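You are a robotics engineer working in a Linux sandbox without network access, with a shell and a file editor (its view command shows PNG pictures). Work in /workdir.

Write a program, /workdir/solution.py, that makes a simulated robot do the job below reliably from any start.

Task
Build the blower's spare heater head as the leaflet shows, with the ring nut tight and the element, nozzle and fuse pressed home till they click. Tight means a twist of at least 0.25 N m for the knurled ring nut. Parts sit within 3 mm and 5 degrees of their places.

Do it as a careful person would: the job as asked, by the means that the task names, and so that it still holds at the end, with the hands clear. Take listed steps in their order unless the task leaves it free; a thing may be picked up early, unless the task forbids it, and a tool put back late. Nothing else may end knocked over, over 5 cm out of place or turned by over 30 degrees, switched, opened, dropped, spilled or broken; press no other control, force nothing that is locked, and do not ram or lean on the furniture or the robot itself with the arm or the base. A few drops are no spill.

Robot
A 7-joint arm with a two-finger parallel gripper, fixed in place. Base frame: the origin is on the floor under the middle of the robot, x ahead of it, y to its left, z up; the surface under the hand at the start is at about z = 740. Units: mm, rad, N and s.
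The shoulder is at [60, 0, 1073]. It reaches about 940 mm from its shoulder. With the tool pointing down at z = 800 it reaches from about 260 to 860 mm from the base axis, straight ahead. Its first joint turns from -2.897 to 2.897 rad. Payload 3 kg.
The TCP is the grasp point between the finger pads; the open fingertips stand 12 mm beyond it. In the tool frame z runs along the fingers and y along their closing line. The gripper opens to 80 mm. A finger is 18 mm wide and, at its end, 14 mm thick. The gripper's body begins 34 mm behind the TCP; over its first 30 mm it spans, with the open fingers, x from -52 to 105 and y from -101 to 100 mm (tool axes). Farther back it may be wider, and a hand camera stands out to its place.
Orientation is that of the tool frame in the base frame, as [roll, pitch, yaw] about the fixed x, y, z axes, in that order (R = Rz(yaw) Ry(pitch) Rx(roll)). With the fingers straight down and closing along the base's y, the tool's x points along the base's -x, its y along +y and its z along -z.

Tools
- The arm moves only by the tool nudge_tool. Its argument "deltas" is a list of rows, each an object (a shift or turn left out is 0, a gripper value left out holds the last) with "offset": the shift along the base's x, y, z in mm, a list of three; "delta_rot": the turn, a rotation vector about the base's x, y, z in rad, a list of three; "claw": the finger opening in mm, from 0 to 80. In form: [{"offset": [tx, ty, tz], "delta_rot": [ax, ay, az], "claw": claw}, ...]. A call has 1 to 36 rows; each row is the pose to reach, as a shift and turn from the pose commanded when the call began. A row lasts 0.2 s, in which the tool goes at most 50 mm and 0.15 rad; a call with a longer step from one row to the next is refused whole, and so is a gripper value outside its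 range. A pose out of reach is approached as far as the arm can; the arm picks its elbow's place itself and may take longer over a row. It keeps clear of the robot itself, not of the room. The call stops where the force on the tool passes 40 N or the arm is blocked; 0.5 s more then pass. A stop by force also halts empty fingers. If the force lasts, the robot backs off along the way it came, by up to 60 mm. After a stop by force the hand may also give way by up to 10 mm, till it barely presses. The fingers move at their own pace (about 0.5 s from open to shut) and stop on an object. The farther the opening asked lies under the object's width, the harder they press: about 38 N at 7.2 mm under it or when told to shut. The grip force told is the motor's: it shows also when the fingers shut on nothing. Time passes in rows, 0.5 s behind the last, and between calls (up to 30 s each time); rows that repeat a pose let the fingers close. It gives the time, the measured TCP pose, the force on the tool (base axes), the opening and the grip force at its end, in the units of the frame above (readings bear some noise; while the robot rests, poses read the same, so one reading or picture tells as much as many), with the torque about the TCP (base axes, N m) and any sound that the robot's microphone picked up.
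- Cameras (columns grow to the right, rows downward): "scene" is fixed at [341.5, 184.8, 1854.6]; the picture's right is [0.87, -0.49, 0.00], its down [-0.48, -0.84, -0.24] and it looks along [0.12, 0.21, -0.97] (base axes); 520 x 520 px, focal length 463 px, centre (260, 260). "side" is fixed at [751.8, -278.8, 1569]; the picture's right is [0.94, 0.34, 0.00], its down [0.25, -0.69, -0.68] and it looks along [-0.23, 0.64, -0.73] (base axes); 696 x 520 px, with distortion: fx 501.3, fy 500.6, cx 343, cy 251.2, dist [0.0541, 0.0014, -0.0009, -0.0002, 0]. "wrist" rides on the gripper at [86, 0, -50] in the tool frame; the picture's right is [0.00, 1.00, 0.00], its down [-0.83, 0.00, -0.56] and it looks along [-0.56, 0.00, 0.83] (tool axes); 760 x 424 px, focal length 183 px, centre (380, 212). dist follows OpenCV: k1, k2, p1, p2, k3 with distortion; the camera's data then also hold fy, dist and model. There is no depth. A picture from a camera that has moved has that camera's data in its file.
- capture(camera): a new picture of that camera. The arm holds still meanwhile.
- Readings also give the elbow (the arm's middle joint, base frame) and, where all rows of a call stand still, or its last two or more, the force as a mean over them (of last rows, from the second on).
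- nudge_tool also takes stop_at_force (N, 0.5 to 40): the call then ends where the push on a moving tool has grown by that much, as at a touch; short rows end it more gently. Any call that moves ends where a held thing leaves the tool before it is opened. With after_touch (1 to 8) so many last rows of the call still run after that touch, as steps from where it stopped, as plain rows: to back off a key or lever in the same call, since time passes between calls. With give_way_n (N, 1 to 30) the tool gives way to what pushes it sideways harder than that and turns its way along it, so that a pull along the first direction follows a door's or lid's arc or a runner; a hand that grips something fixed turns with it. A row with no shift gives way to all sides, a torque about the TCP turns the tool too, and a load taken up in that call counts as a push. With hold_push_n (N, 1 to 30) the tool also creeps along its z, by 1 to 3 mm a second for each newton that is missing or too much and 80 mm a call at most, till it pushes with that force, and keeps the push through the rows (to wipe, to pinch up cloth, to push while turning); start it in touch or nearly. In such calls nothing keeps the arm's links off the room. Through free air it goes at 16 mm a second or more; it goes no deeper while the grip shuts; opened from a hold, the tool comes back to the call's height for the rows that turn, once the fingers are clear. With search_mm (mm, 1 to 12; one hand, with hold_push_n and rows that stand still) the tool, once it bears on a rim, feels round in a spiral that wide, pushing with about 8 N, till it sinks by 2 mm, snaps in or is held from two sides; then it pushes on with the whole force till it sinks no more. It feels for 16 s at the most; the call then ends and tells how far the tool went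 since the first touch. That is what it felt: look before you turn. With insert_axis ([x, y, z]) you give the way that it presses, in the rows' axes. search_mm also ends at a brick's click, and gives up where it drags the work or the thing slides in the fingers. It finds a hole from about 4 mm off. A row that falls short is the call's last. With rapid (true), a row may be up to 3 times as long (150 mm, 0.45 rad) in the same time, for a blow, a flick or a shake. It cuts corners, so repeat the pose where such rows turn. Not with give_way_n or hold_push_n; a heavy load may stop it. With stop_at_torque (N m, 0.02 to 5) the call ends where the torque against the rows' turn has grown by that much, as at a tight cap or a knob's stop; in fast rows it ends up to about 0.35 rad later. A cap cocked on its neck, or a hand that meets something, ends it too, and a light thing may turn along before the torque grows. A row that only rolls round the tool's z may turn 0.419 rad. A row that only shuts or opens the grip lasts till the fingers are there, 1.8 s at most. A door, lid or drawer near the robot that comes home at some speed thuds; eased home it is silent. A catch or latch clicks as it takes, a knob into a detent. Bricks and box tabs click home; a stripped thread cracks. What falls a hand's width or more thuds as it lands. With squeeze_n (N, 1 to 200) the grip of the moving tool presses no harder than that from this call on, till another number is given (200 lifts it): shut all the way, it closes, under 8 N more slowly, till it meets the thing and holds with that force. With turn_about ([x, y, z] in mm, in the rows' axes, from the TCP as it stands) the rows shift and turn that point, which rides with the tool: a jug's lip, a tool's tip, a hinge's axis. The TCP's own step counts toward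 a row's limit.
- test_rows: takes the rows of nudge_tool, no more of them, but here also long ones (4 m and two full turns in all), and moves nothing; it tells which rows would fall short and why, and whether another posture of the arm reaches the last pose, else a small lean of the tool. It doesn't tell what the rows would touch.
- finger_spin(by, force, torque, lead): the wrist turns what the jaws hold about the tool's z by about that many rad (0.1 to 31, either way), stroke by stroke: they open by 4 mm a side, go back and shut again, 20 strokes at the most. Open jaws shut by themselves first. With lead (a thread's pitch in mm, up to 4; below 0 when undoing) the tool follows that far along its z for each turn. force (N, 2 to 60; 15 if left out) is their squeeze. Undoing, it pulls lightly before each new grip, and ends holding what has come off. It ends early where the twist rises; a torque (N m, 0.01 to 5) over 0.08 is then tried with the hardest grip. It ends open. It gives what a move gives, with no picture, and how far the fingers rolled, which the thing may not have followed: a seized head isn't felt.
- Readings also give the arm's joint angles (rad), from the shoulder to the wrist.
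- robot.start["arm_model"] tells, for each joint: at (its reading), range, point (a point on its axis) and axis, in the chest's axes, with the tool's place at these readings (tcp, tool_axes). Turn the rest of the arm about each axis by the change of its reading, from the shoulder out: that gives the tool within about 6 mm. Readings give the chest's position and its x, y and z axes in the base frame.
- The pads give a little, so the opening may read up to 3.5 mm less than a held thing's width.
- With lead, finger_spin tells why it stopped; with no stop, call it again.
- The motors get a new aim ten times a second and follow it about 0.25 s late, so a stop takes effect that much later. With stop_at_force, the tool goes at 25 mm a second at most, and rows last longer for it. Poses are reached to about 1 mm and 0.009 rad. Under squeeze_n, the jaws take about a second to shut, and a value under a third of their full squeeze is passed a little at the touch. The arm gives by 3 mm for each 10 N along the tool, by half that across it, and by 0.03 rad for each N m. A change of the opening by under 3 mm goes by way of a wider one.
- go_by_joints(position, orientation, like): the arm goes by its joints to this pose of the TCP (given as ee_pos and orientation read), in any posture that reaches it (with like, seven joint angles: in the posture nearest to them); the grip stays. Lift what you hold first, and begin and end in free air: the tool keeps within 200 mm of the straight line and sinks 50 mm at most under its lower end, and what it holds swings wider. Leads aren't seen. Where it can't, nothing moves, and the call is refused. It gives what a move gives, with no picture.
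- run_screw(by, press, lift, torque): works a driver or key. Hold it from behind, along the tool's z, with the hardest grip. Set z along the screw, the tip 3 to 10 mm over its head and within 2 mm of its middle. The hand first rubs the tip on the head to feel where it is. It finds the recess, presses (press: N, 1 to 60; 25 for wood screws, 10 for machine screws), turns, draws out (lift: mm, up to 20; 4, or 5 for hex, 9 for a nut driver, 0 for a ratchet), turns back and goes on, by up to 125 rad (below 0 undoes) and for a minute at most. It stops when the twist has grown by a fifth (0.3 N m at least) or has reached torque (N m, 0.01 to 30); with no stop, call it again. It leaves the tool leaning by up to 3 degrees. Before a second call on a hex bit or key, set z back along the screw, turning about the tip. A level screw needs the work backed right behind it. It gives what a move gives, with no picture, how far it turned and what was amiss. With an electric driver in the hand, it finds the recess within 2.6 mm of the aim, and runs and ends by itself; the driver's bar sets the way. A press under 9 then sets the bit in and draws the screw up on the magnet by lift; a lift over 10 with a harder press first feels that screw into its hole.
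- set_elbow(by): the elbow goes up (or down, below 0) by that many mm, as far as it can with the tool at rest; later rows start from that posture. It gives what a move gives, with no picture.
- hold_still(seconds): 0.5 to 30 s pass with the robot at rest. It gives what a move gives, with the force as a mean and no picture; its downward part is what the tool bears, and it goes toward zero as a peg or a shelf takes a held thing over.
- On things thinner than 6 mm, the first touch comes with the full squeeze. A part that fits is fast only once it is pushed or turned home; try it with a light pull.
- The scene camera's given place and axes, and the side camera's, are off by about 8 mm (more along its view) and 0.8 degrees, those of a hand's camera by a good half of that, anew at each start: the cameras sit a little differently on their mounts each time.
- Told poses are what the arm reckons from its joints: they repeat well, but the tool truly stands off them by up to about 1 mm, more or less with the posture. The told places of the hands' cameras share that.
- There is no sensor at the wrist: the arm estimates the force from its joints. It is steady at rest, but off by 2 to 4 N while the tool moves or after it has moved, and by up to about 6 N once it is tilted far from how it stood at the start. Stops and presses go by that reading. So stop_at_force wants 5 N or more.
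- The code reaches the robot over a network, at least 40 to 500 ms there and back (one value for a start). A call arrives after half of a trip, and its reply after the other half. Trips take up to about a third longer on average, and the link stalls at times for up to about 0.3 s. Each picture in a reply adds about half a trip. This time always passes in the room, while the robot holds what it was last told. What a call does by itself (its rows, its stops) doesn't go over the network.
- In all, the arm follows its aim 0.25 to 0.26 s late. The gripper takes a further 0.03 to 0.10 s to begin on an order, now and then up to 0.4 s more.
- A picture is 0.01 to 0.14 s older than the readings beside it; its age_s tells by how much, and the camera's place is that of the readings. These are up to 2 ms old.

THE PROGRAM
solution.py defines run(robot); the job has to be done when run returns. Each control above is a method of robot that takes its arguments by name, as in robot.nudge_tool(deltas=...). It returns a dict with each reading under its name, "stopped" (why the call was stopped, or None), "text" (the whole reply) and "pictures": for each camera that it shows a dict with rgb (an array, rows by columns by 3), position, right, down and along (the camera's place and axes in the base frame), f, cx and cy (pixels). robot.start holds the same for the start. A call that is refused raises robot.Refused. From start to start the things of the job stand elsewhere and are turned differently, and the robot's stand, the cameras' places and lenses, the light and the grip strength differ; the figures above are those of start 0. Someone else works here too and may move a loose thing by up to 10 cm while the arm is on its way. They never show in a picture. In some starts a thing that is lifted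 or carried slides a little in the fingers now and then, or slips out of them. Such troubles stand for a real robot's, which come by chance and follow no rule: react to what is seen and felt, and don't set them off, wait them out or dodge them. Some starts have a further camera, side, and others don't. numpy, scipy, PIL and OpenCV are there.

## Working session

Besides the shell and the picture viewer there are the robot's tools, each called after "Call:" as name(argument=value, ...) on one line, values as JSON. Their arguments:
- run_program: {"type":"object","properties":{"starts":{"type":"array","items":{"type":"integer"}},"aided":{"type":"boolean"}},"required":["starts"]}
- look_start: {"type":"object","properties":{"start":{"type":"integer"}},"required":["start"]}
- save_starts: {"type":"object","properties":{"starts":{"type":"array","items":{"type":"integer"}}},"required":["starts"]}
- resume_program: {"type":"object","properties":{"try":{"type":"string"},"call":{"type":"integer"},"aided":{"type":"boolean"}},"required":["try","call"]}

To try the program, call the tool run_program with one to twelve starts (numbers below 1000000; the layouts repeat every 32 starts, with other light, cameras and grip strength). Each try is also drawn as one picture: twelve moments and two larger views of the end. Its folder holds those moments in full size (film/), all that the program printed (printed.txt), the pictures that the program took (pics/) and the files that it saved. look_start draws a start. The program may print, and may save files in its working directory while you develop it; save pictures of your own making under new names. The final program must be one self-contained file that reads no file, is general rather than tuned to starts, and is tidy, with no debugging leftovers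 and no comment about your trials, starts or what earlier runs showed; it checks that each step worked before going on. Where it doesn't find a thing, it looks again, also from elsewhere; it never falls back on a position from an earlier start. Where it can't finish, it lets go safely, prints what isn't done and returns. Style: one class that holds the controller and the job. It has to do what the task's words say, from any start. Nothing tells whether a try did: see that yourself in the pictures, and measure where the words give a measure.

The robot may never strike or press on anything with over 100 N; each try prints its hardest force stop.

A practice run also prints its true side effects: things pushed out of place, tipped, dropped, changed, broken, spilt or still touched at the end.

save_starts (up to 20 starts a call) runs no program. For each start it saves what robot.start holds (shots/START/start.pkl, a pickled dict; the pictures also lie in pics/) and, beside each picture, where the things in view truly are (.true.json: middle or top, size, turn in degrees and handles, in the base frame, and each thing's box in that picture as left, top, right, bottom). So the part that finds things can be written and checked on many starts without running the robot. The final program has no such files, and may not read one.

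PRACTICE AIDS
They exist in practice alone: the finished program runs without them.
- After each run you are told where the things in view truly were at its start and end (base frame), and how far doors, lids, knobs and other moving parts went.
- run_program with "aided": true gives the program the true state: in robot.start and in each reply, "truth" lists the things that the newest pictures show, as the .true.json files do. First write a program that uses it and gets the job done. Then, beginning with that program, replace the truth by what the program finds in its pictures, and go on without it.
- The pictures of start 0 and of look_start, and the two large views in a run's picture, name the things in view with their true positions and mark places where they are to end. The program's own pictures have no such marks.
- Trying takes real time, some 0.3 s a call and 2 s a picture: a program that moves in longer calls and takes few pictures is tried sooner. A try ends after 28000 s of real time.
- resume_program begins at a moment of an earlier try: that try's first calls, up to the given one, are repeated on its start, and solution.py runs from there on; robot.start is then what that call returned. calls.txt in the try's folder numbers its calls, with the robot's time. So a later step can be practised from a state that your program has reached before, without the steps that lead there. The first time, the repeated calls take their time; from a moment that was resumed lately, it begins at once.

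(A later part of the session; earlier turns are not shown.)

```bash
cd /workdir && cat src/f_control.py
```

```text
# ---------------------------------------------------------------- the controller and the job

class Trouble(Exception):
    """A step can't be finished."""


class HeaterHead:
    """Moves the arm, keeps track of the things on the table and builds the heater head."""

    def __init__(self, robot):
        self.robot = robot
        self.arm = make_arm(robot.start)
        self.snaps = self.pops = 0                  # how often a part was heard to click home, or to come loose
        self.note(robot.start)
        self.aim, self.doubt = self.tool, 0.3       # the commanded pose, and its variance
        self.opening = self.width
        first = make_view(robot.start["pictures"]["wrist"])
        self.mount = compose(inverse(self.tool), pose(first.o, first.A))
        self.table = None
        self.things = {}                            # name: pose of its foot
        self.last_seen = {}                         # name: where a thing was before it went missing
        self.fitted, self.done = [], []             # the parts on the housing, and the steps that are finished
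        self.held = self.grip = None                # the part in the hand and its pose in the tool frame
        self.grip_view = self.grip_width = None     # the picture and the opening when that pose was last measured

    # ---- readings and plain moves

    def note(self, reply):
        self.tool = pose(reply["ee_pos"], Rotation.from_euler("xyz", reply["orientation"]).as_matrix())
        self.joints = np.array(reply["joint angles"], float)
        self.force = np.array(reply["wrist_force"], float)
        self.torque = np.array(reply["ft_torque"], float)
        self.width = reply["width"]
        return self.listen(reply)

    def listen(self, reply):
        for line in reply["text"].splitlines():
            if line.startswith("heard"):
                self.snaps += line.count("snap")
                self.pops += line.count("pop")
        return reply

    def send(self, poses, opening=None, free=True, **options):
        """Goes through tool poses; False if the arm was stopped. `free`: nothing bears on the tool."""
        for first in range(0, len(poses), 36):
            part = poses[first:first + 36]
            rows = [{"offset": (goal.p - self.aim.p).tolist(),
                     "delta_rot": rot_vector(goal.R @ self.aim.R.T).tolist()} for goal in part]
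            if opening is not None:
                self.opening = opening
                rows = [dict(row, claw=float(opening)) for row in rows]
            reply = self.note(self.robot.nudge_tool(deltas=rows, **options))
            if reply["stopped"] or "out of reach" in reply["text"]:
                self.resume_from([self.aim] + part, "row's line" in reply["text"])
                return False
            self.aim = part[-1]
        if free:
            gain = self.doubt / (self.doubt + 0.25)
            self.doubt = self.doubt * (1 - gain) + 0.004
            self.aim = between(self.aim, self.tool, gain)
        return True

    def resume_from(self, path, on_path):
        """Works out where a stopped call has left the commanded pose."""
        self.aim = self.tool
        if on_path:
            self.aim = min((between(a, b, t) for a, b in zip(path, path[1:]) for t in np.linspace(0, 1, 11)),
                           key=lambda place: gap(place, self.tool))
        self.doubt += 0.2 if on_path else 1.0

    def line(self, goal, step=30.0, **options):
        """A straight move at `step` mm a row."""
        count = int(np.ceil(max(np.linalg.norm(goal.p - self.aim.p) / step,
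                                np.linalg.norm(rot_vector(goal.R @ self.aim.R.T)) / 0.1, 1)))
        return self.send([between(self.aim, goal, k / count) for k in range(1, count + 1)] + [goal], **options)

    def shift(self, by, step=30.0, **options):
        return self.line(pose(self.aim.p + by, self.aim.R), step, **options)

    def set_fingers(self, opening, **options):
        self.send([self.aim], opening, free=False, **options)

    def rest(self, seconds=0.5):
        self.note(self.robot.hold_still(seconds=seconds))

    # ---- keeping clear

    def solids(self, skip=()):
        return [solid for name, frame in self.things.items() if name not in skip
                for solid in placed(frame, SHAPES[name].solids)]

    def obstacles(self, skip=()):
        """The table, the walls and shelf round it, the robot's base and the things that are known."""
        deep, wide = TABLE_HALF
        room = [block([0, 0, -50], [deep, wide, 50]), block([deep + 494, 0, 0], [500, 3000, 3000]),
                block([0, wide + 494, 0], [3000, 500, 3000]), block([300, -wide - 560, 0], [600, 500, 3000])]
        if "leaflet" not in self.things:
            room.append(block([0, 0, 0], [deep, wide, 265]))
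        return placed(self.table, room) + [column(self.arm.shoulder, 130, 600, 1183)] + self.solids(skip)

    def room(self, p, R, q, solids, opening=None, load=None):
        """Clearance of the hand, its load and the arm from the solids, for many poses."""
        points = hand_points(self.width if opening is None else opening)
        if load is not None:
            points = np.vstack([points, load])
        return np.minimum(clearance(solids, p[:, None] + points @ R.swapaxes(1, 2)),
                          clearance(solids, arm_spheres(self.arm, q), self.arm.radii))

    def load(self):
        return None if self.held is None else SHAPES[self.held].skin @ self.grip.R.T + self.grip.p

    def follow(self, p, R, first):
        """The postures that the arm would take along a path, or None if it can't follow it."""
        q, track = first[None], []
        for k in range(len(p)):
            q, miss = solve_arm(self.arm, q, p[k:k + 1], R[k:k + 1], rounds=3)
            if miss[0] > 3:
                return None
            track.append(q[0])
        return np.array(track)

    def routes(self, goal):
        """Ways to the goal as rows of poses: up, round the robot and down; the shortest first."""
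        ends = np.array([to_polar(self.arm, end.p, end.R) for end in (self.aim, goal)])
        found = {}
        for height, radius, lean in itertools.product(
                (0, 860, 920, 980, 1040, 1100, 1150), (1000, 700, 580, 450), (1, 0)):
            raised = ends.copy()
            raised[:, 2] = np.maximum(ends[:, 2], height)
            drawn = raised * [1, 1, 1, lean, lean, 1]
            drawn[:, 1] = np.clip(ends[:, 1], 330, radius)
            for corners in ([raised[0], drawn[0], drawn[1], raised[1]], [drawn[0], drawn[1]]):
                corners = np.array([ends[0], *corners, ends[1]])
                legs = np.diff(corners, axis=0)
                far = np.maximum(corners[1:, 1], corners[:-1, 1])
                counts = np.ceil(np.maximum(
                    np.linalg.norm([legs[:, 0] * far, legs[:, 1], legs[:, 2]], axis=0) / 36,
                    (np.abs(legs[:, 0] + legs[:, 5]) + np.linalg.norm(legs[:, 3:5], axis=1)
                     + np.abs(legs[:, 0]) * np.linalg.norm(ends[:, 3:5], axis=1).max()) / 0.135) - 1e-6)
                rows = [a + leg * min(k / n, 1) for a, leg, n in zip(corners, legs, counts.astype(int)) if n
                        for k in range(1, n + 2)]
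                rows = np.array(rows or [ends[1]])
                found[rows.round(2).tobytes()] = rows
        return [from_polar(self.arm, rows) for rows in sorted(found.values(), key=len)]

    def plan_route(self, goal, opening=None):
        """The shortest route that keeps well clear, else the clearest; None if all of them touch."""
        solids, best, best_lack = self.obstacles(), None, 20.0
        opening = max(self.width, opening or 0)
        for p, R in self.routes(goal):
            p, R = np.vstack([self.aim.p, p]), np.concatenate([self.aim.R[None], R])
            q = self.follow(p, R, self.joints)
            if q is None:
                continue
            room = self.room(p, R, q, solids, opening, self.load())
            run = np.r_[0, np.cumsum(np.linalg.norm(np.diff(p, axis=0), axis=1))]
            wanted = np.minimum(26, np.minimum(room[0] + 0.1 * run, room[-1] + 0.1 * (run[-1] - run)) - 1)
            lack = (wanted - room).max() + 10 * max(0.0, min(0.08, *joint_room(self.arm, q[[0, -1]]))
                                                    - joint_room(self.arm, q).min())
            if lack < best_lack and room.min() > min(5, room[0] - 1, room[-1] - 1):
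                best, best_lack = [pose(*row) for row in zip(p[1:], R[1:])], lack
                if lack <= 0:
                    break
        return best

    def travel(self, goal, opening=None):
        """Goes to a pose through free air; False if there is no way or the arm was stopped."""
        self.centre_elbow()
        route = self.plan_route(goal, opening)
        if route is None and self.change_posture(goal):
            route = self.plan_route(goal, opening)
        if route is None or not self.send(route, opening):
            return False
        self.centre_elbow()
        return gap(self.tool, goal) < 6

    def swing_joints(self, goal, q, margin):
        """Goes by the joints into the posture q at the goal, if the sweep keeps that far from everything."""
        swept = np.linspace(self.joints, q, 30)
        if self.room(*tool_poses(self.arm, swept), swept, self.obstacles(), load=self.load()).min() < margin:
            return False
        try:
            reply = self.robot.go_by_joints(position=goal.p.tolist(), like=q.tolist(),
                                            orientation=Rotation.from_matrix(goal.R).as_euler("xyz").tolist())
        except self.robot.Refused:
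            return False
        self.note(reply)
        self.resume_from([goal, goal], not reply["stopped"])
        return not reply["stopped"]

    def centre_elbow(self):
        """Brings an elbow that has drifted aside back into the upright plane, for which all moves are planned."""
        q = self.joints.copy()
        if abs(q[2]) > 0.22:
            if abs(q[2]) > np.pi / 2:
                q[:3] = wrap(q[0] + np.pi), -q[1], wrap(q[2] + np.pi)
            q, slack = settle_arm(self.arm, q[None], self.aim.p[None], self.aim.R[None], 24)
            if slack[0] > 0.03:
                self.swing_joints(self.aim, q[0], 12)

    def change_posture(self, goal):
        """Rises and swings the joints into the posture from which rows can reach the goal."""
        q, slack = postures(self.arm, goal.p[None], goal.R[None])
        ends = np.array([to_polar(self.arm, end.p, end.R) for end in (goal, self.aim)])
        for radius, height in ((600, 1060), (520, 1130)) if slack[0] > 0 else ():
            raised = ends.copy()
            raised[:, 1], raised[:, 2] = radius, height
            there, here = (pose(*from_polar(self.arm, end)) for end in raised)
            wanted = self.follow(*from_polar(self.arm, np.linspace(ends[0], raised[0], 12)), q[0])
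            route = wanted is not None and self.plan_route(here)
            if route and self.send(route) and self.swing_joints(there, wanted[-1], 30):
                return True
        return False

    # ---- looking

    def glance(self):
        """A picture from the hand camera, with the arm at rest."""
        self.rest()
        view = make_view(self.listen(self.robot.capture(camera="wrist"))["pictures"]["wrist"])
        load = [piece @ self.grip.R.T + self.grip.p for piece in SHAPES[self.held].pieces] if self.held else []
        view.tool, view.free = self.tool, hand_mask(view, self.mount, self.width, load)
        mount_camera([view], self.mount)
        view.tone = table_tone(view, self.table_points(20.0))
        return view

    def measure_grip(self, view):
        """Sees how the held part sits in the fingers, where it may have slid down."""
        thing, down = SHAPES[self.held], -UP @ self.tool.R * [1, 0, 1]
        own = Record(o=self.mount.p, A=self.mount.R, K=view.K, soft=view.soft, free=hand_mask(view, self.mount, self.width))

        def attempt(guess, shift, turn):
            spread = np.array([shift, 0.1, shift, 0.002, turn, 1e-5])
            return fit_outline(thing, guess, [own], spread, pivot=pose(np.zeros(3)))

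        found = attempt(self.grip, 0.5, 0.008)
        part = (own.free > 0) & (cv2.dilate(view.free, np.ones((5, 5))) == 0)
        narrowed = self.width < self.grip_width - 2.5
        if narrowed or self.grip_view is None or likeness(self.grip_view, view, part) < 0.76:
            slid = max((attempt(pose(self.grip.p + way * down, self.grip.R), 2.5, 0.004)
                        for way in np.arange(3, min(thing.length, 40), 6)), key=lambda other: other.support)
            plain = slid.support > max(1.4 * found.support, 0.42) and slid.count > 29
            if (narrowed or plain) and (slid.frame.p - self.grip.p) @ down > 0:
                found = attempt(slid.frame, 1.0, 0.008)
        if found.support > SEEN:
            self.grip, self.grip_view, self.grip_width = found.frame, view, self.width

    def holds(self, name):
        return -7 < self.width - FITTINGS[name].width < 2.5

    def loaded(self):
        return self.width > 3

    def on_table(self, point, margin):
        return (np.abs((point - self.table.p) @ self.table.R)[:2] < TABLE_HALF - margin).all()

    def table_points(self, cell):
        return plan_points(self.table.p, yaw_of(self.table), TABLE_HALF - 10, cell)

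    def look_at(self, spot, height, side, slant, opening=None):
        """A picture of a spot from about that height over it, with the camera toward `side` + pi."""
        options = grid(side + np.linspace(-np.pi, np.pi, 16, endpoint=False), (-0.25, 0.0, 0.25, 0.5),
                       (0, 30, 70, 140), (0, 70, 150))
        R = np.array([tool_axes(a, lean) for a, lean, _, _ in options])
        inward = unit(at_height(self.arm.shoulder, spot[2]) - spot)
        eye = spot + (height + options[:, 2:3]) * UP - slant * height * heading(options[:, 0]) + options[:, 3:] * inward
        p = eye - R @ self.mount.p
        q, slack = postures(self.arm, p, R)
        room = self.room(p, R, q, self.obstacles(), load=self.load())
        seen = np.einsum("ni,nij->nj", spot - eye, R @ self.mount.R)
        below = np.arctan2(seen[:, 1], seen[:, 2])
        cost = (np.abs(options[:, 0] - side) + options[:, 2] / 70 + options[:, 3] / 100
                + 2 * np.abs(below + 0.15) + 3 * np.maximum(0.3 - slack, 0))
        cost[(room < 20) | (slack < 0.08) | (np.abs(below + 0.2) > 0.4)] = np.inf
        for k in np.argsort(cost)[:4]:
            if np.isfinite(cost[k]) and self.travel(pose(p[k], R[k]), opening):
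                return self.glance()
        return None

    def bearing(self, point):
        d = point - self.arm.shoulder
        return np.arctan2(d[1], d[0])

    def first_look(self):
        """Finds the table roughly in the pictures taken at the start."""
        views = [make_view(picture) for picture in self.robot.start["pictures"].values()]
        ahead = plan_points(self.arm.shoulder, 0.0, 850, 12.0)
        ahead = ahead[(np.abs(np.linalg.norm(ahead - at_height(self.arm.shoulder, TABLE_Z), axis=2) - 600) < 250)
                      & (ahead[..., 0] > 100)]
        for name, view in zip(self.robot.start["pictures"], views):
            if name == "wrist":
                view.free = hand_mask(view, self.mount, self.width)
            view.tone = table_tone(view, ahead)
        rough = find_table(views, self.tool.p, np.radians(np.arange(-90, 90, 3)), 700, 20.0)
        self.table = find_table(views, rough.p, yaw_of(rough) + np.radians(np.arange(-3, 3.1, 0.5)), 40, 5.0)

    def survey_views(self, opening=None, shift=0.0):
        """Pictures of the whole table from above everything that stands on it."""
        across = np.array([-390, -130, 130, 390]) * -np.sign((self.tool.p - self.table.p) @ self.table.R[:, 1] + 0.1)
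        views = []
        for x, y, twist in [(-200, y, 0.5) for y in across] + [(20, y, 2.5) for y in across[::-1]]:
            spot = self.table.p + self.table.R @ [x - shift, y + shift, 0]
            views.append(self.look_at(spot, 350, self.bearing(spot) + twist, 0.1, opening))
        return [view for view in views if view is not None]
```

```bash
cd /workdir && cat src/g_look.py src/h_job.py
```

```text
    # ---- knowing where things are

    def fit(self, name, frame, views, spread, pivot=None):
        return fit_outline(SHAPES[name], frame, views, np.array(spread, float), self.solids([name]), pivot)

    def fit_freely(self, name, frame, views, slack=3.0):
        """Fits a loose thing; one that turns out to stand straight or lie flat is fitted again as such."""
        if name not in FITTINGS:
            return self.fit(name, frame, views, [slack, slack, 0.5, 1e-4, 1e-4, 0.01 * slack])
        thing = SHAPES[name]
        found = self.fit(name, frame, views, [slack] * 3 + [slack * np.clip(1.2 / thing.length, 0.02, 0.07)] * 3)
        if tilt_of(found.frame) < 0.09:
            straight = pose(found.frame.p + thing.length / 2 * (found.frame.R[:, 2] - UP), rot_z(yaw_of(frame)))
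            found = self.fit(name, straight, views, [1, 1, 1, 0.001, 0.001, 1e-5])
        elif abs(found.frame.R[2, 2]) < 0.15:
            axis = found.frame.R[:, 2]
            level = unit(axis * [1, 1, 0])
            flat = pose(found.frame.p + thing.length / 2 * (axis - level), rot(swing(axis, level)) @ found.frame.R)
            flat = self.fit(name, flat, views, [1, 1, 1, 1e-4, 1e-4, 0.02])
            found = flat if flat.support > found.support - 0.04 else found
        floor = self.seat(name).p[2] if self.on_stack(name, found.frame) else TABLE_Z
        sunk = floor - found.frame.p[2] - (thing.skin @ found.frame.R[2]).min()
        trust = np.clip(1.2 - sunk / 12, 0.5, 1) * coat_match(thing, found.frame, views, self.solids([name]))
        found.support, found.least = trust * found.support, trust * found.least
        return found

    def guesses(self, name, frame):
        """Poses near the given one that a thing may have instead: higher, lower, turned, tipped, end for end."""
        def about(point, turn, lift=0.0):
            return pose(point + rot(turn) @ (frame.p - point) + lift * UP, rot(turn) @ frame.R)

        if name not in FITTINGS:
            return [about(frame.p + frame.R @ TOWER, turn * UP) for turn in (-0.13, -0.06, 0.06, 0.13)]
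        length, fallen = SHAPES[name].length, name in self.last_seen
        middle, level = frame.p + frame.R[:, 2] * length / 2, unit(np.cross(UP, frame.R[:, 2]))
        highest = FITTINGS[name].mouth - FITTINGS[name].seat.p[2] if self.on_stack(name, frame) else 0
        found = [lifted(frame, z) for z in (-7, *np.arange(7, highest + 8, 7))]
        if length < 60:
            found += [about(middle, turn) for turn in ring(0.35, 0, 6)]
            found += [pose(frame.p + by, frame.R) for by in ring(9, 0, 5)]
        if abs(frame.R[2, 2]) < 0.8:
            found += [about(middle, yaw * UP) for yaw in (-0.25, 0.25)]
            found += [about(middle, pitch * level, lift + abs(pitch) * length / 2)
                      for pitch, lift in grid((-0.5, -0.25, 0.25, 0.5), (-8, 6))]
            found += [about(middle + by * frame.R[:, 2], np.pi * unit(np.cross(level, frame.R[:, 2]))) for by in (-3, 3)]
        elif fallen and length > 60:
            found += [about(frame.p, turn) for turn in ring(0.2, 0, 6)]
        if abs(frame.R[2, 2]) > 0.3:
            found.append(pose(middle - length / 2 * UP, rot_z(yaw_of(frame))))
        return found

    def fit_thoroughly(self, name, frame, views):
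        """Fits a loose thing from many first guesses, and again from the best of them while that helps."""
        best = self.fit_freely(name, frame, views)
        for _ in range(3):
            before = best
            best = max([best] + [self.fit_freely(name, guess, views) for guess in self.guesses(name, frame)],
                       key=lambda found: found.support)
            frame = best.frame
            if best.support < before.support + 0.03:
                break
        if name in self.last_seen and name in ("nut", "guard", "nozzle", "fuse") and abs(frame.R[2, 2]) > 0.8:
            flipped = self.fit_freely(name, upended(name, frame), views)
            if flipped.support > best.support + 0.02 * frame.R[2, 2]:
                best = flipped
        return best

    def put(self, name, frame):
        """Notes a thing's pose; what is fitted goes along with the housing."""
        if name == "housing" and name in self.things:
            motion = compose(frame, inverse(self.things[name]))
            self.things.update({part: compose(motion, self.things[part]) for part in self.fitted})
        self.things[name] = frame

    def middle(self, name):
        frame = self.things[name]
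        return frame.p + frame.R @ SHAPES[name].core.mean(0)

    def scan(self, views, points, lost=()):
        """Checks the known things against the views and looks on the grid for those that are missing."""
        def nearest(frame):
            return sorted(views, key=lambda view: np.linalg.norm(view.o - frame.p))[:6]

        missing = []
        for name in SHAPES:
            if name == self.held or name in self.fitted:
                continue
            if name in lost or name not in self.things:
                missing.append(name)
            elif name != "leaflet" and np.linalg.norm(points - self.things[name].p, axis=2).min() < 40:
                found = self.fit_freely(name, self.things[name], nearest(self.things[name]), 1.5)
                if found.count > len(SHAPES[name].edges) and found.support < SEEN:
                    missing.append(name)
        layer = make_layers(views, points)
        while missing:
            name, stack = missing[0], self.fitted * (missing[0] == "housing")
            solids = [Record(**{**vars(s), "half": s.half + 4 * (other == "leaflet")})
                      for other in self.things if other not in missing + stack
                      for s in placed(self.things[other], SHAPES[other].solids)]
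            options = propose(SHAPES[name], layer, points, (0, 9) if name in FITTINGS else (0,), solids,
                              5 if name in FITTINGS else 3)
            if name == "element" and "element board" in self.things:
                stand = compose(self.things["element board"], ELEMENT_STAND)
                options = [(1.3, stand)] + [option for option in options if np.linalg.norm(option[1].p - stand.p) > 15]
            if name in self.last_seen and name == self.next_part() and "housing" in self.things:
                options.append((1.0, self.resting(name)))
            if name in self.things and name != "housing":
                self.last_seen[name] = self.things.pop(name).p
            best, merit = None, 0.15
            for score, frame in options:
                found = self.fit_freely(name, frame, nearest(frame))
                if found.support > SEEN and min(score, 1.3) * found.support > merit:
                    best, merit = found.frame, min(score, 1.3) * found.support
            if best is not None:
                self.put(name, self.fit_thoroughly(name, best, nearest(best)).frame)
            missing.pop(0)

    def survey(self):
        """Looks over the whole table, sets the hand camera right and finds the things."""
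        views = self.survey_views(80.0)
        if len(views) < 4:
            raise Trouble("the table can't be looked over")
        self.mount = calibrate(views, self.mount, self.table_points(1.5))
        for view in views:
            view.free = hand_mask(view, self.mount, self.width)
        self.table = find_table(views, self.table.p, yaw_of(self.table) + np.radians(np.arange(-2, 2.1, 0.5)), 30, 4.0)
        self.scan(views, self.table_points(3.0))
        for name in SHAPES:
            if name not in self.things and "board" not in name:
                self.search(name)

    def search(self, name):
        """Looks for a thing round its last place, then over the whole table."""
        spot = self.middle(name) if name in self.things else self.last_seen.get(name)
        for attempt in range(0 if spot is not None else 1, 3):
            if attempt == 0:
                spot = at_height(spot, TABLE_Z)
                views = [self.look_at(spot, 290, self.bearing(spot) + twist, 0.3) for twist in (-0.9, 0.9, 2.7)]
                points = plan_points(spot, yaw_of(self.table), 210, 3.0)
            else:
                views, points = self.survey_views(shift=60.0 * (attempt - 1)), self.table_points(3.0)
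            views = [view for view in views if view is not None]
            before = self.things.get(name)
            if len(views) > 1:
                self.scan(views, points, lost=[name])
            if name in self.things and self.things[name] is not before:
                return
        raise Trouble(f"the {name} can't be found")

    def inspect(self, name):
        """Measures a thing from close by and from two sides, searching for it if it isn't there."""
        for _ in range(4):
            if name in self.things:
                spot = self.middle(name)
                twists = sorted((-0.1, 2.0), key=lambda t: abs(t - to_polar(self.arm, self.aim.p, self.aim.R)[5]))
                height = 175 if name == "housing" else 105 + 0.45 * SHAPES[name].length
                views = [self.look_at(spot, height, self.bearing(spot) + twist, 0.5) for twist in twists]
                views = [view for view in views if view is not None]
                found = views and self.fit_thoroughly(name, self.things[name], views)
                if found and found.least > SEEN:
                    self.put(name, found.frame)
                    return views
            self.search(name)
        raise Trouble(f"the {name} can't be made out")

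    def find_pins(self, views):
        """Sees at which end a lying element has its pins and how they are turned; False if they can't be seen."""
        rolls, views = np.arange(60) * np.pi / 60, list(views)
        for _ in range(2):
            frame, found = self.things["element"], []
            views.append(self.look_at(frame.p, 90, np.arctan2(frame.R[1, 2], frame.R[0, 2]), 0.7))
            views = [view for view in views if view is not None]
            for end in frame, self.fit_freely("element", upended("element", frame), views).frame:
                pins = end.p + PINS @ (end.R @ rot_z(rolls)).swapaxes(1, 2)
                solids = self.solids(["element"]) + placed(end, SHAPES["element"].inner[1:])
                shown = np.array([~hidden(solids, view.o, pins.reshape(-1, 3), 0).reshape(pins.shape[:2]) for view in views])
                votes = np.array([sample(colour_map(view, "brass"), project(view, pins)) for view in views])
                score = ndimage.gaussian_filter1d((votes * shown).sum((0, 2)) / (shown.sum((0, 2)) + 5), 2, mode="wrap")
                found.append((score.max(), score.max() - score.min(), turned(end, rolls[score.argmax()])))
            _, contrast, best = max(found, key=lambda other: other[0])
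            self.things["element"] = best if contrast > 0.1 else upended("element", frame)
            if contrast > 0.1 and best.R[:, 2] @ frame.R[:, 2] > 0:
                return True
        return False

    # ---- choosing grips

    def seat(self, name, height=None):
        """The pose of a part on the housing, at its final height unless another is given."""
        place = FITTINGS[name].seat.p
        return compose(self.things["housing"], pose(place if height is None else at_height(place, height)))

    def resting(self, name):
        """Where a part comes to rest when it is put on: the nut stops at the start of its thread."""
        return self.seat(name, NUT_REST if name == "nut" else None)

    def next_part(self):
        return next((name for name in FITTINGS if name not in self.fitted), None)

    def on_stack(self, name, frame):
        """Whether a part with that pose is in line with its place on the housing."""
        return "housing" in self.things and np.linalg.norm((frame.p - self.seat(name).p)[:2]) < 9

    @staticmethod
    def turns(name):
        """The turns about its axis at which a part fits: the element's two pins allow only two."""
        return np.array([0, np.pi]) if name == "element" else TURNS

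    def awkwardness(self, tools, lifts, opening, skip=(), close=()):
        """A cost for working at each tool pose and straight above it; infinite where it can't be done.

        The things named in `close` are measured well, so the hand may come nearer to them, as to the ground.
        """
        p, R = np.array([tool.p for tool in tools]), np.array([tool.R for tool in tools])
        solids = self.obstacles([*skip, *close])
        ground = [s for s in solids if s.p[2] + s.half[2] < TABLE_Z + 11 and s.R[2, 2] > 0.99]
        rest = [s for s in solids if not any(s is g for g in ground)]
        near = [solid for name in close for solid in placed(self.things[name], SHAPES[name].solids)]
        points = p[:, None] + hand_points(opening) @ R.swapaxes(1, 2)
        room = np.minimum(20 * clearance(ground, points), 10 * clearance(near, points))
        for lift in np.linspace(0, lifts[-1], 2 + int(lifts[-1] // 20)):
            room = np.minimum(room, np.minimum(clearance(rest, points + lift * UP), 10 * clearance(near, points + lift * UP)))
        cost, slack, fit = np.full(len(p), np.inf), np.ones(len(p)), np.flatnonzero(room > 2.5)
        if len(fit):
            q = None
            for lift in lifts:
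                q, play = postures(self.arm, p[fit], R[fit]) if q is None else settle_arm(
                    self.arm, q, p[fit] + lift * UP, R[fit], 7)
                slack[fit] = np.minimum(slack[fit], play)
                room[fit] = np.minimum(room[fit], clearance(solids + near, arm_spheres(self.arm, q), self.arm.radii) - 3)
            twist = to_polar(self.arm, p, R)[:, 5]
            cost = np.maximum(16 - room, 0) ** 2 / 30 + 40 * np.maximum(0.3 - slack, 0) ** 2 + 0.1 * np.abs(twist - 0.9)
            cost[(room <= 2.5) | (slack < 0.04)] = np.inf
        return cost

    def placings(self, name, grip, turns):
        """Tool poses that put a part, so gripped, on the housing at each turn about its axis, and their costs."""
        fitting = FITTINGS[name]
        low = self.seat(name, self.release_height(name, grip))
        tools = [compose(turned(low, turn), inverse(grip)) for turn in turns]
        rise = self.seat(name, fitting.mouth + 25).p[2] - low.p[2]
        return tools, self.awkwardness(tools, (0, rise), fitting.width + 9, close=["housing"] + self.fitted)

    def release_height(self, name, grip):
        """The height at which the hand lets go: the nut slides the last of its way down the guard."""
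        if name != "nut":
            return FITTINGS[name].release
        heights = np.arange(NUT_REST, 197.0)
        hand = (hand_points(FITTINGS[name].width) - grip.p) @ grip.R
        room = clearance(placed(pose(76 * UP), SHAPES["guard"].solids), hand + heights[:, None, None] * UP)
        return heights[min(np.flatnonzero(room < 4).max(initial=0) + 1, len(heights) - 1)]

    def plan_grasp(self, name):
        """The tool pose at which to take the part so that it can also be fitted, or None."""
        best, least = None, np.inf
        for rank, hand in enumerate(FITTINGS[name].hands):
            for frame in self.readings(name) if 0.25 * rank < least else ():
                turns = TURNS + roll_of(frame)
                tools = [compose(turned(frame, turn), hand) for turn in turns]
                cost = self.awkwardness(tools, (0, 60), self.approach_opening(name), skip=[name]) + 0.25 * rank
                if cost.min() < least:
                    fitting = self.placings(name, inverse(hand), turns)[1]
                    cost += np.minimum(fitting, np.roll(fitting, 12)) if name == "element" else fitting.min()
                    if cost.min() < least:
                        best, least = Record(frame=frame, tool=tools[cost.argmin()], cost=cost.min()), cost.min()
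        return best

    def readings(self, name):
        """The poses that describe a part as it lies: the sleeve and the disc are the same either way up."""
        frame = self.things[name]
        return [frame, upended(name, frame)] if name in ("sleeve", "disc") and tilt_of(frame) > 0.8 else [frame]

    def plan_handling(self, name):
        """Any good way to take a part that can't be fitted straight away, so as to set it down better; or None."""
        frame, opening, thing = self.things[name], self.approach_opening(name), SHAPES[name]
        (_, low), (_, high) = thing.waist
        heights = np.linspace(low, high, 3 + int((high - low) // 16))[1:-1]
        options = []
        for lean, height, back in grid(np.radians([0, 20, 35, 50, 70, 90, 110, 130, 155, 180]), heights, (0, 4, 7, 9.7)):
            for R in tool_axes(0.0, lean), tool_axes(0.0, -lean):
                hand = pose(height * UP - back * R[:, 2], R)
                if clearance(thing.solids, (hand.p + hand_points(opening) @ R.T)[None])[0] > 2.5:
                    strain = 0.25 * back + abs(height - thing.length / 2) / 25
                    tools = [compose(turned(frame, turn), hand) for turn in TURNS + roll_of(frame)]
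                    options += [(tool, strain, hand) for tool in tools if tool.R[2, 2] < -0.5 and abs(tool.R[2, 1]) < 0.5]
        cost = self.awkwardness([tool for tool, _, _ in options], (0, 60), opening, skip=[name])
        cost += [strain for _, strain, _ in options]
        best, least, tried = None, np.inf, []
        for k in np.argsort(cost):
            tool, _, hand = options[k]
            if cost[k] < least and len(tried) < 16 and not any(hand is other for other in tried):
                tried.append(hand)
                total = cost[k] + min((rest for rest, _ in self.rests(name, inverse(hand))), default=np.inf)
                if total < least:
                    best, least = Record(frame=frame, tool=tool, cost=total), total
        return best

    def openness(self, name, points):
        """How good level places are for a part: clear of other things and the table's edge, and within easy reach."""
        inside = (TABLE_HALF - np.abs((points - self.table.p) @ self.table.R)[:, :2]).min(1)
        room = np.minimum(clearance(self.solids([name]), (points * [1, 1, 0] + (TABLE_Z + 5) * UP)[:, None], cap=130.0), inside)
        return room - 0.3 * np.abs(np.linalg.norm((points - self.arm.shoulder)[:, :2], axis=1) - 540)

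    def rests(self, name, grip):
        """Tool poses that set a part, so gripped, down on a free spot, as (cost, pose); the best first."""
        points = self.table_points(25.0)[6:-6, 6:-6].reshape(-1, 3)
        merit = self.openness(name, points)
        skin, hand = SHAPES[name].skin @ grip.R.T + grip.p, hand_points(self.approach_opening(name))
        tools, penalties = [], []
        for _ in range(3):
            spot = points[merit.argmax()]
            for (tip, penalty), side in itertools.product(RESTS[name == "element":], TURNS):
                R = tool_axes(side, lean_of(grip) + tip)
                fall = max((skin @ R[2]).min() - (hand @ R[2]).min() + 1, 0)
                if R[2, 2] < 0.2 and fall < 12:
                    tools.append(pose(spot - at_height(skin.mean(0) @ R.T, (skin @ R[2]).min() - fall), R))
                    penalties.append(penalty + 1.5 * fall + (130 - merit.max()) / 25)
            merit[np.linalg.norm(points - spot, axis=1) < 110] = -1000
        cost = self.awkwardness(tools, (0, 60), self.approach_opening(name), skip=[name]) + penalties if tools else []
        return [(cost[k], tools[k]) for k in np.argsort(cost) if np.isfinite(cost[k])]

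    def plan_rest(self):
        """The tool pose at which to set the held part down, if possible so that it can be fitted from there; or None."""
        tools = [tool for _, tool in self.rests(self.held, self.grip)]
        trial = copy.copy(self)
        for tool in tools[:1] + tools[2:40:3]:
            trial.things = {**self.things, self.held: compose(tool, self.grip)}
            if trial.plan_grasp(self.held):
                return tool
        return tools[0] if tools else None

    def plan_shove(self, name):
        """How the shut fingers can get a part out of a tight spot, pushing from behind or rolling it from above."""
        frame, thing, yaw = self.things[name], SHAPES[name], yaw_of(self.table)
        own, core = placed(frame, thing.solids), frame.p + thing.core @ frame.R.T
        above = core[1] + np.arange(0, 120, 0.5)[:, None] * UP
        top = above[np.argmax(clearance(own, above[:, None]) > 0)]
        options = []
        for way in heading(TURNS[::2] + yaw):
            rolls = top[2] < TABLE_Z + 70 and abs(way @ frame.R[:, 2]) < 0.3
            starts = [(top - 6 * way, 30.0, 14.0, 1.0)] if rolls else []
            for target, up in itertools.product(core[:2], (-5, 2, 7)):
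                behind = target - np.arange(0, 100, 2.0)[:, None] * way
                starts.append((behind[np.argmax(clearance(own, behind[:, None]) > 20)] + up * UP, 80.0, 65.0, (up + 5) / 8))
            for tip, run, moved, penalty in starts:
                gain = self.openness(name, core + moved * way).min() - self.openness(name, core).min()
                if not self.in_the_way(name, moved * way) and self.on_table(core[1] + moved * way, 30):
                    options.append(Record(tip=tip, way=way, run=run, moved=moved, cost=penalty - gain / 4))
        hands = np.array([tool_axes(side, lean) for side, lean in grid(TURNS[::2] + yaw, (0, 0.2, -0.2, 0.45, -0.45))])
        edges = -9 * np.sign(hands[:, 2:, 0].round(3)) * hands[:, :, 0]
        best, least = None, np.inf
        for plan in sorted(options, key=lambda other: other.cost):
            plan.rolls = plan.moved < plan.run - 15
            tools = [pose(plan.tip - 12 * R[:, 2] - edge * [plan.rolls, plan.rolls, 1], R) for R, edge in zip(hands, edges)]
            cost = plan.cost + 2 * np.abs(hands[:, 2, 0])
            for part, lifts in ((0, (0, 60)), (0.5, (0,)), (1, (0, 60))):
                live = np.flatnonzero(cost < least)
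                if len(live):
                    cost[live] += self.awkwardness([pose(tools[k].p + part * plan.run * plan.way, tools[k].R) for k in live],
                                                   lifts, 0.0, [name] if part or plan.rolls else []) / 3
            if cost.min() < least:
                best, least, plan.tool = plan, cost.min(), tools[cost.argmin()]
        return best

    @staticmethod
    def approach_opening(name):
        return FITTINGS[name].width + 13.0

    def nut_hold(self, hold, side):
        return compose(pose(self.seat("nut").p, rot_z(side)), hold)

    def plan_strokes(self):
        """How to hold the nut and between which sides of the tower the hand can turn it, or None."""
        sides = self.bearing(self.seat("nut").p) + np.linspace(0.5, 2 * np.pi - 0.5, 76)
        best, merit = None, -np.inf
        for rank, hold in enumerate(NUT_HOLDS):
            tools = [self.nut_hold(hold, side) for side in sides]
            cost = self.awkwardness([lifted(tool, -1) for tool in tools], (0, 65, 130), 78.0, skip=["nut"],
                                    close=["housing", "guard"])
            q, _ = postures(self.arm, np.array([tool.p for tool in tools]), np.array([tool.R for tool in tools]))
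            smooth = np.abs(np.diff(q, axis=0)).max(1) < 0.3
            for low, count in itertools.product(range(len(sides)), range(2, 22)):
                if low + count < len(sides) and smooth[low:low + count].all():
                    value = np.log(count) - 0.45 * cost[low:low + count + 1].max() - 0.15 * rank
                    if value > merit:
                        best, merit = Record(hold=hold, first=sides[low + count], last=sides[low]), value
        return best

    def workability(self, frame):
        """A cost for turning the nut and fitting the fuse if the housing stood at about that pose."""
        trial = copy.copy(self)
        trial.things = {name: place for name, place in self.things.items() if name not in FITTINGS}
        trial.things["housing"], trial.fitted = frame, ["guard", "nut", "nozzle"]
        trial.things["guard"] = trial.seat("guard")
        plan = trial.plan_strokes()
        cost = 20.0 if plan is None else 1 / (plan.first - plan.last)
        trial.things.update({name: trial.seat(name) for name in trial.fitted})
        for turn in (0.1, -0.25):
            trial.put("housing", turned(pose(frame.p + 25 * heading(self.bearing(frame.p)), frame.R), turn))
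            cost += min(10.0, *(trial.placings("fuse", inverse(hand), TURNS)[1].min() for hand in FITTINGS["fuse"].hands[:6]))
        return cost

    def in_the_way(self, name, by):
        """The things that another would push against if it slid that far along the table."""
        frame = self.things[name]
        swept = frame.p + SHAPES[name].skin @ frame.R.T + np.linspace(0, 1, 8)[:, None, None] * by
        rooms = {other: clearance(placed(place, SHAPES[other].solids), swept) for other, place in self.things.items()}
        return [other for other, room in rooms.items() if other != name and room[1:].min() < min(10, room[0] - 0.5)]

    def plan_housing(self):
        """Where to slide the housing so that the hand can work all round it, or None if it will do as it stands."""
        frame, best = self.things["housing"], None
        least = self.workability(frame) - 1
        for way, aside in grid((50, 100, 150), (0, -0.5, 0.5, -1, 1)):
            by = -way * heading(self.bearing(frame.p) + aside)
            blocking = self.in_the_way("housing", by)
            if least > 2 and all(name in FITTINGS and name != "element" for name in blocking) and (
                    self.on_table(frame.p + by, 130)):
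                cost = self.workability(pose(frame.p + by, frame.R)) + len(blocking)
                if cost < least:
                    best, least = frame.p + by, cost
        return best
```

```bash
cd /workdir && cat src/i_work.py src/z_run.py
```

```text
    # ---- taking parts and setting them down

    def confirm(self, name, view, slack=1.0):
        """Measures a thing again in one view; False if it isn't where it was, None if the view can't tell."""
        found = self.fit(name, self.things[name], [view], [slack, slack, 0.1, 1e-4, 1e-4, 0.004 * (name == "housing")])
        if found.count < (35 if name == "housing" else 20):
            return None
        if found.support > SEEN:
            self.put(name, found.frame)
        return bool(found.support > SEEN)

    def confirm_stack(self, top, view):
        """Measures the housing and a part on it again in one view; False unless that bears their place out."""
        seen = [self.confirm("housing", view, 1.5)]
        if top != "housing":
            seen.append(self.confirm(top, view, 0.4 if seen[0] else 1.5))
        if seen == [None, True]:
            self.follow_part(top)
        return True in seen and False not in seen

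    def follow_part(self, name):
        """Shifts the housing to where a part on it has just been measured."""
        measured, base = self.things[name], self.things["housing"]
        self.put("housing", pose(base.p + (measured.p - self.seat(name).p) * [1, 1, 0], base.R))
        self.things[name] = measured

    def height_of(self, name, views):
        """The height of a fitted part's foot on the housing, or None if the views don't show it."""
        found = max((self.fit(name, lifted(self.seat(name), by), views, [0.5, 0.5, 2, 1e-4, 1e-4, 1e-4]) for by in (0, 5)),
                    key=lambda other: other.support)
        return found.frame.p[2] - self.things["housing"].p[2] if found.support > SEEN else None

    def take(self, name, grasp):
        """Grips a part and lifts it, unless it has moved or is missed."""
        hand, opening = compose(inverse(grasp.frame), grasp.tool), self.approach_opening(name)
        self.things[name] = grasp.frame
        rise = 60.0
        if self.on_stack(name, grasp.frame):
            rise = max(rise, self.seat(name, FITTINGS[name].mouth + 25).p[2] - grasp.frame.p[2])
        if not self.travel(lifted(grasp.tool, rise), opening) or self.confirm(name, self.glance()) is False:
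            return
        tool = compose(self.things[name], hand)
        self.line(lifted(tool, rise))
        if self.line(tool, 5.0, stop_at_force=7):
            self.set_fingers(0.0, squeeze_n=200)
        if not self.holds(name):
            self.set_fingers(opening)
            self.shift(rise * UP, 10.0)
            return
        grip = compose(inverse(self.tool), self.things[name])
        axis = unit(grip.R[:, 2] * [1, 0, 1])
        self.held, self.grip = name, pose(grip.p * [1, 0, 1], rot(swing(grip.R[:, 2], axis)) @ grip.R)
        self.grip_view, self.grip_width = None, self.width
        del self.things[name]
        self.shift(rise * UP, 6.0)
        self.keeps_hold(self.glance())

    def shove(self, name):
        """Pushes or rolls a part along the table toward a freer spot; False if there is no way to."""
        plan = self.plan_shove(name)
        if plan and self.travel(lifted(plan.tool, 60), 0.0) and self.confirm(name, self.glance()) is not False:
            if plan.rolls:
                self.line(lifted(plan.tool, 6), 5.0, stop_at_force=5)
                self.shift(-8 * UP, 1.0, stop_at_force=5, free=False)
                self.shift(plan.run * plan.way, 4.0, stop_at_force=15, free=False)
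            elif self.line(plan.tool, 5.0, stop_at_force=5):
                self.shift(plan.run * plan.way, 4.0, stop_at_force=6)
                self.shift(-4 * plan.way)
            self.last_seen[name] = self.things.pop(name).p + plan.moved * plan.way
            self.shift(60 * UP, 10.0)
        return plan is not None

    def relocate(self, name):
        """Takes a part any way that the hand can and sets it down on a free spot; False if there is no way to."""
        grasp = self.plan_handling(name)
        if grasp:
            self.take(name, grasp)
            if self.held:
                self.set_down()
        return grasp is not None

    def pick_up(self, name, views, tries):
        """Takes a part so that it can be fitted, or else brings it to where that is easier."""
        loose = not self.on_stack(name, self.things[name])
        if loose and tries % 4 == 3 and self.shove(name):
            return
        known = name != "element" or tilt_of(self.things[name]) < 0.6 or self.find_pins(views)
        grasp = known and self.plan_grasp(name)
        if grasp:
            self.take(name, grasp)
        elif not (self.relocate(name) or loose and self.shove(name)):
            self.last_seen[name] = self.things.pop(name).p

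    def keeps_hold(self, view):
        """Measures how the held part sits in the fingers, or notes that it is gone."""
        if self.loaded():
            self.measure_grip(view)
            return True
        self.note_loss()
        return False

    def note_loss(self):
        """The part has left the fingers: it is to be looked for below them."""
        name, frame, self.held = self.held, compose(self.tool, self.grip), None
        self.last_seen[name] = frame.p
        if self.on_stack(name, frame):
            self.things[name] = self.resting(name)
        self.set_fingers(self.approach_opening(name))

    def let_go(self, rise):
        """Opens the fingers and rises clear of the part."""
        name = self.held
        self.shift(max(self.tool.p[2] - self.aim.p[2] - 0.5, 0) * UP, free=False)
        self.things[name], self.held = compose(self.tool, self.grip), None
        self.set_fingers(FITTINGS[name].width + 9)
        self.shift(rise * UP, 12.0)

    def set_down(self):
        """Puts the held part down on a free spot."""
        for _ in range(3):
            tool = self.plan_rest()
            if tool is None:
                break
            arrived = self.travel(lifted(tool, 45))
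            if not self.keeps_hold(self.glance()):
                return
            if arrived:
                lowest = (np.vstack([self.load(), hand_points(self.width)]) @ self.tool.R[2]).min() + self.tool.p[2]
                if self.shift((TABLE_Z + 6 - lowest) * UP, 5.0, stop_at_force=6, free=False):
                    self.shift(-8 * UP, 1.0, stop_at_force=5, free=False)
                return self.let_go(60.0)
        raise Trouble(f"the {self.held} can't be set down")

    # ---- putting parts on

    def foot(self):
        """Where the held part's foot is, from its place on the housing."""
        return compose(self.tool, self.grip).p - self.seat(self.held, 0).p

    def line_up(self):
        """Brings the held part over its place and measures both; gives the part's pose there, or None."""
        name, fitting = self.held, FITTINGS[self.held]
        turns, inspected = self.turns(name), False
        for _ in range(5):
            tools, cost = self.placings(name, self.grip, turns)
            cost += 0.25 * np.array([np.linalg.norm(rot_vector(tool.R @ self.aim.R.T)) for tool in tools])
            if not np.isfinite(cost.min()):
                return None
            turn = turns[cost.argmin()]
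            arrived = self.travel(compose(turned(self.seat(name, fitting.mouth + 32), turn), inverse(self.grip)))
            view = self.glance()
            if not self.keeps_hold(view):
                return None
            if arrived and (self.confirm_stack(fitting.on, view) or inspected):
                part = turned(self.seat(name, 0), turn)
                if fitting.on != "housing":
                    part.p = at_height(self.things[fitting.on].p, part.p[2])
                if gap(compose(self.tool, self.grip), lifted(part, fitting.mouth + 32)) < 12:
                    return part
            else:
                self.inspect("housing")
                inspected = True
        return None

    def sink(self, height, step, axis=None):
        """Lowers the held part's foot to that height, steering it toward the point `axis`; False if it catches."""
        by = (height - self.foot()[2]) * UP
        if axis is not None:
            off = (axis - compose(self.tool, self.grip).p)[:2]
            by[:2] = unit(off) * max(0.7 * np.linalg.norm(off) - 0.12, 0)
        return self.shift(by, step, stop_at_force=5, free=False) and self.foot()[2] < height + 1.2

    def feed(self, part):
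        """Feeds the held part down as far as a firm grip takes it, feeling round where it catches; False if it sticks."""
        name, fitting, snaps = self.held, FITTINGS[self.held], self.snaps
        end = fitting.firm or self.release_height(name, self.grip)
        self.line(compose(lifted(part, fitting.mouth + 14), inverse(self.grip)), 5.0, stop_at_force=8)
        pecks, peck = iter(PIN_PECKS if name == "element" else PECKS), np.zeros(3)
        while self.foot()[2] > end + 1.2 and self.loaded() and not (fitting.click and self.snaps > snaps):
            if not self.sink(max(self.foot()[2] - 4, end), 1.0, part.p + peck):
                before, peck = peck, next(pecks, None)
                if peck is None:
                    return False
                now, change = compose(self.aim, self.grip), peck - before
                now = pose(now.p + at_height(change, self.tool.p[2] - self.aim.p[2] + 2), now.R @ rot_z(change[2]))
                self.line(compose(now, inverse(self.grip)), 2.0)
        return self.loaded()

    def press(self, force, way):
        """Pushes down in small steps, no harder than `force` and no farther than `way`; True if something clicks."""
        snaps, end = self.snaps, self.tool.p[2] - way
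        while self.snaps == snaps and self.tool.p[2] - self.aim.p[2] < force / 2.5 and self.tool.p[2] > end:
            self.shift(-UP, free=False)
        self.shift(-UP, free=False)
        return self.snaps > snaps

    def insert(self):
        """Puts the held part on the housing; True if it is seen to have gone home."""
        name, fitting, snaps = self.held, FITTINGS[self.held], self.snaps
        part = self.line_up()
        if part is None:
            return False
        done = self.feed(part)
        if done and fitting.click:
            done = self.snaps > snaps or self.press(fitting.click, self.foot()[2] - fitting.seat.p[2] + 4)
        elif done and fitting.release < fitting.firm:
            self.set_fingers(0.0, squeeze_n=2)
            if self.sink(fitting.firm - 20, 1.5):
                self.sink(fitting.release, 3.0)
        rise = fitting.mouth + 25 - self.foot()[2]
        if not done:
            if not self.loaded():
                self.note_loss()
            self.shift(rise * UP, 4.0, free=False)
            return False
        self.let_go(rise)
        self.things[name] = self.resting(name)
        view = self.glance()
        self.confirm("housing", view)
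        return bool(self.confirm(name, view, 0.6))

    def clicks_missing(self, *more):
        return sum(FITTINGS[name].click > 0 for name in [*self.fitted, *more]) - self.snaps + self.pops

    def is_home(self, name):
        """Whether a part, as last measured, lies in its place."""
        off, fitting = self.things[name].p - self.resting(name).p, FITTINGS[name]
        return (np.hypot(*off[:2]) < 3 and abs(off[2]) < 2.5 and tilt_of(self.things[name]) < 0.08
                and not (fitting.click and self.clicks_missing(name) > 0))

    def poke(self, name):
        """Presses a fitted part home again with a fingertip."""
        top, options = self.seat(name).p + SHAPES[name].length * UP, []
        for lean, opening, tip in (((0.7, 0.0, (-9, 0, 12)), (-0.6, 0.0, (9, 0, 12))) if name == "fuse" else
                                   ((0.0, 60.0, (0, 39.5, 12)),)):
            options += [pose(top - R @ tip, R) for R in (tool_axes(side, lean) for side in TURNS)]
        inside = ["guard"] * (name == "element")
        cost = self.awkwardness([lifted(tool, 4) for tool in options], (0, 45), opening, skip=inside,
                                close=[part for part in ["housing", *self.fitted] if part not in inside])
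        if np.isfinite(cost.min()):
            hand = compose(inverse(self.things["housing"]), options[cost.argmin()])
            if self.travel(lifted(options[cost.argmin()], 45), opening) and self.confirm("housing", self.glance()):
                self.line(lifted(compose(self.things["housing"], hand), 5), 3.0, stop_at_force=5)
                self.press(FITTINGS[name].click, 9.0)
                self.shift(45 * UP, 5.0)

    def secure(self):
        """Presses home again whatever was heard to come loose."""
        within_reach = [name for name in self.fitted if FITTINGS[name].click and (name != "element" or "nozzle" not in self.fitted)]
        for name in within_reach[::-1] * 2:
            if self.clicks_missing() > 0:
                self.poke(name)
        if self.clicks_missing() > 0:
            raise Trouble("a part has come loose and can't be pressed home again")

    def fit_part(self, name):
        """Takes a part and puts it on, gripping it anew or finding it again as often as that needs."""
        tries = failures = 0
        for _ in range(40):
            if self.held is None:
                views = self.inspect(name)
                if self.is_home(name):
                    break
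                if self.clicks_missing() > 0 and not self.on_stack(name, self.things[name]):
                    self.secure()
                if tries > 15:
                    raise Trouble(f"the hand can't get at the {name}")
                self.pick_up(name, views, tries)
                tries, failures = tries + 1, 0
            elif not np.isfinite(self.placings(name, self.grip, self.turns(name))[1].min()) or (
                    failures >= 2 and self.rests(name, self.grip)):
                self.set_down()
            elif self.insert():
                break
            else:
                tries, failures = 0, failures + 1
        else:
            raise Trouble(f"the {name} can't be put on")
        self.things[name] = self.resting(name)
        self.fitted.append(name)
        self.secure()

    # ---- the ring nut

    def nut_hand(self, plan, side):
        """The hand's pose at that side of a stroke, which follows the thread."""
        return lifted(self.nut_hold(plan.hold, side), (side - plan.last) / np.pi)

    def turn_hand(self, plan, start, end, step=0.12, **options):
        sides = np.linspace(start, end, 2 + int(abs(end - start) / step))[1:]
        return self.send([self.nut_hand(plan, side) for side in [*sides, end]], **options)

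    def stroke(self, plan):
        """One turn of the nut with a light grip, which slips before it can drag the housing."""
        self.set_fingers(0.0, squeeze_n=12)
        done = self.holds("nut") and self.turn_hand(plan, plan.first, plan.last, free=False)
        self.set_fingers(76.0)
        return done and self.turn_hand(plan, plan.last, plan.first, 0.14)

    def wrench(self, plan):
        """A short twist with a hard grip, bearing down on the housing; gives the most torque that the nut took.

        The torque shows in how far the arm lags behind its aim.
        """
        self.set_fingers(0.0, squeeze_n=200)
        height, start, side, torques = self.aim.p[2] - 2.5, self.tool, plan.first, []
        self.shift(-2.5 * UP, free=False)
        for side in np.arange(plan.first - 0.03, max(plan.first - 0.13, plan.last - 0.01), -0.03):
            goal = self.nut_hold(plan.hold, side)
            self.line(pose(at_height(goal.p, height), goal.R), free=False)
            torques.append((plan.first - side + rot_vector(self.tool.R @ start.R.T)[2] - 0.006) / 0.03)
            if not 0.15 < torques[-1] < 0.6:
                break
        self.shift(2.5 * UP, free=False)
        self.set_fingers(76.0)
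        self.turn_hand(plan, side, plan.first)
        return max(torques)

    def reach_nut(self, plan):
        """Brings the open fingers down round the nut; False if the housing isn't where it was."""
        if not self.travel(lifted(self.nut_hand(plan, plan.first), 130), 76.0):
            return False
        for height in (12, 0):
            if not (self.confirm_stack("guard", self.glance())
                    and self.line(lifted(self.nut_hand(plan, plan.first), height), 5.0, stop_at_force=8)):
                return False
        return True

    def run_down(self, plan):
        """Turns the nut down its thread till it takes a firm twist; False if it doesn't."""
        left = np.pi * (self.things["nut"].p[2] - self.seat("nut").p[2])
        while left > -10 and self.stroke(plan):
            left -= plan.first - plan.last
            if left < 1 and self.wrench(plan) > 0.4:
                return True
        return False

    def tighten(self):
        """Screws the nut down, and makes sure by feel and by its height that it is tight."""
        for _ in range(4):
            plan = self.plan_strokes()
            if plan is None:
                raise Trouble("the hand can't get at the ring nut")
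            firm = self.reach_nut(plan) and self.run_down(plan)
            self.shift(max(self.seat("nut").p[2] + 150 - self.aim.p[2], 0) * UP, 12.0)
            self.confirm("guard", self.glance(), 3.0)
            self.follow_part("guard")
            height = self.height_of("nut", self.inspect("housing"))
            self.things["nut"] = self.seat("nut", height or NUT_REST)
            self.secure()
            if firm and height and height < FITTINGS["nut"].seat.p[2] + 1.5:
                return
        raise Trouble("the ring nut can't be tightened")

    # ---- the job

    def slide_housing(self, goal):
        """Slides the bare housing along the table to that place by its neck."""
        frame = self.things["housing"]
        hands = [pose(TOWER + 70 * UP, tool_axes(side)) for side in TURNS]
        cost = sum(self.awkwardness([compose(pose(p, frame.R), hand) for hand in hands], (0, 60), 64.0, skip=["housing"])
                   for p in np.linspace(frame.p, goal, 3))
        hand = hands[cost.argmin()]
        if not (np.isfinite(cost.min()) and self.travel(lifted(compose(frame, hand), 60), 64.0)
                and self.confirm("housing", self.glance(), 1.5)):
            return
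        if self.line(compose(self.things["housing"], hand), 5.0, stop_at_force=7):
            self.set_fingers(0.0, squeeze_n=200)
            self.shift(at_height(goal - self.things["housing"].p, 0), 5.0, free=False)
            self.set_fingers(64.0)
            self.put("housing", compose(self.tool, inverse(hand)))
        self.shift(60 * UP, 10.0)

    def arrange_housing(self):
        """Draws the housing nearer if the hand couldn't work at it where it stands."""
        for _ in range(3):
            goal = self.plan_housing()
            if goal is None:
                return
            for name in self.in_the_way("housing", goal - self.things["housing"].p):
                self.inspect(name)
                self.relocate(name)
            self.slide_housing(goal)
            self.inspect("housing")

    def check(self):
        """A last look, which also takes the hand clear."""
        views = self.inspect("housing")
        for name in ("nut", "nozzle", "fuse"):
            height = self.height_of(name, views)
            if height and abs(height - FITTINGS[name].seat.p[2]) > 3:
                raise Trouble(f"the {name} isn't in its place")
        self.secure()

    def build(self):
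        self.first_look()
        self.survey()
        self.arrange_housing()
        for name in FITTINGS:
            self.fit_part(name)
            self.done.append(name)
            if name == "nut":
                self.tighten()
                self.done.append("tightening")
        self.check()
        self.done.append("last check")

    def withdraw(self):
        """Sets down what is held, opens the hand and takes it up out of the way."""
        with contextlib.suppress(Trouble, self.robot.Refused):
            if self.held is not None:
                self.set_down()
        with contextlib.suppress(self.robot.Refused):
            if self.held is not None:
                self.shift((TABLE_Z - self.aim.p[2]) * UP, 5.0, stop_at_force=5, free=False)
                self.let_go(60.0)
            self.set_fingers(max(self.opening, self.width))
            self.travel(lifted(self.aim, np.clip(1050 - self.aim.p[2], 0, 150)))

    def work(self):
        try:
            self.build()
            print("The heater head is built.")
        except (Trouble, self.robot.Refused) as trouble:
            self.withdraw()
            left = [step for step in (*FITTINGS, "tightening", "last check") if step not in self.done]
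            print(f"Stopped because {trouble}. Not done: {', '.join(left)}.")


def run(robot):
    HeaterHead(robot).work()
```

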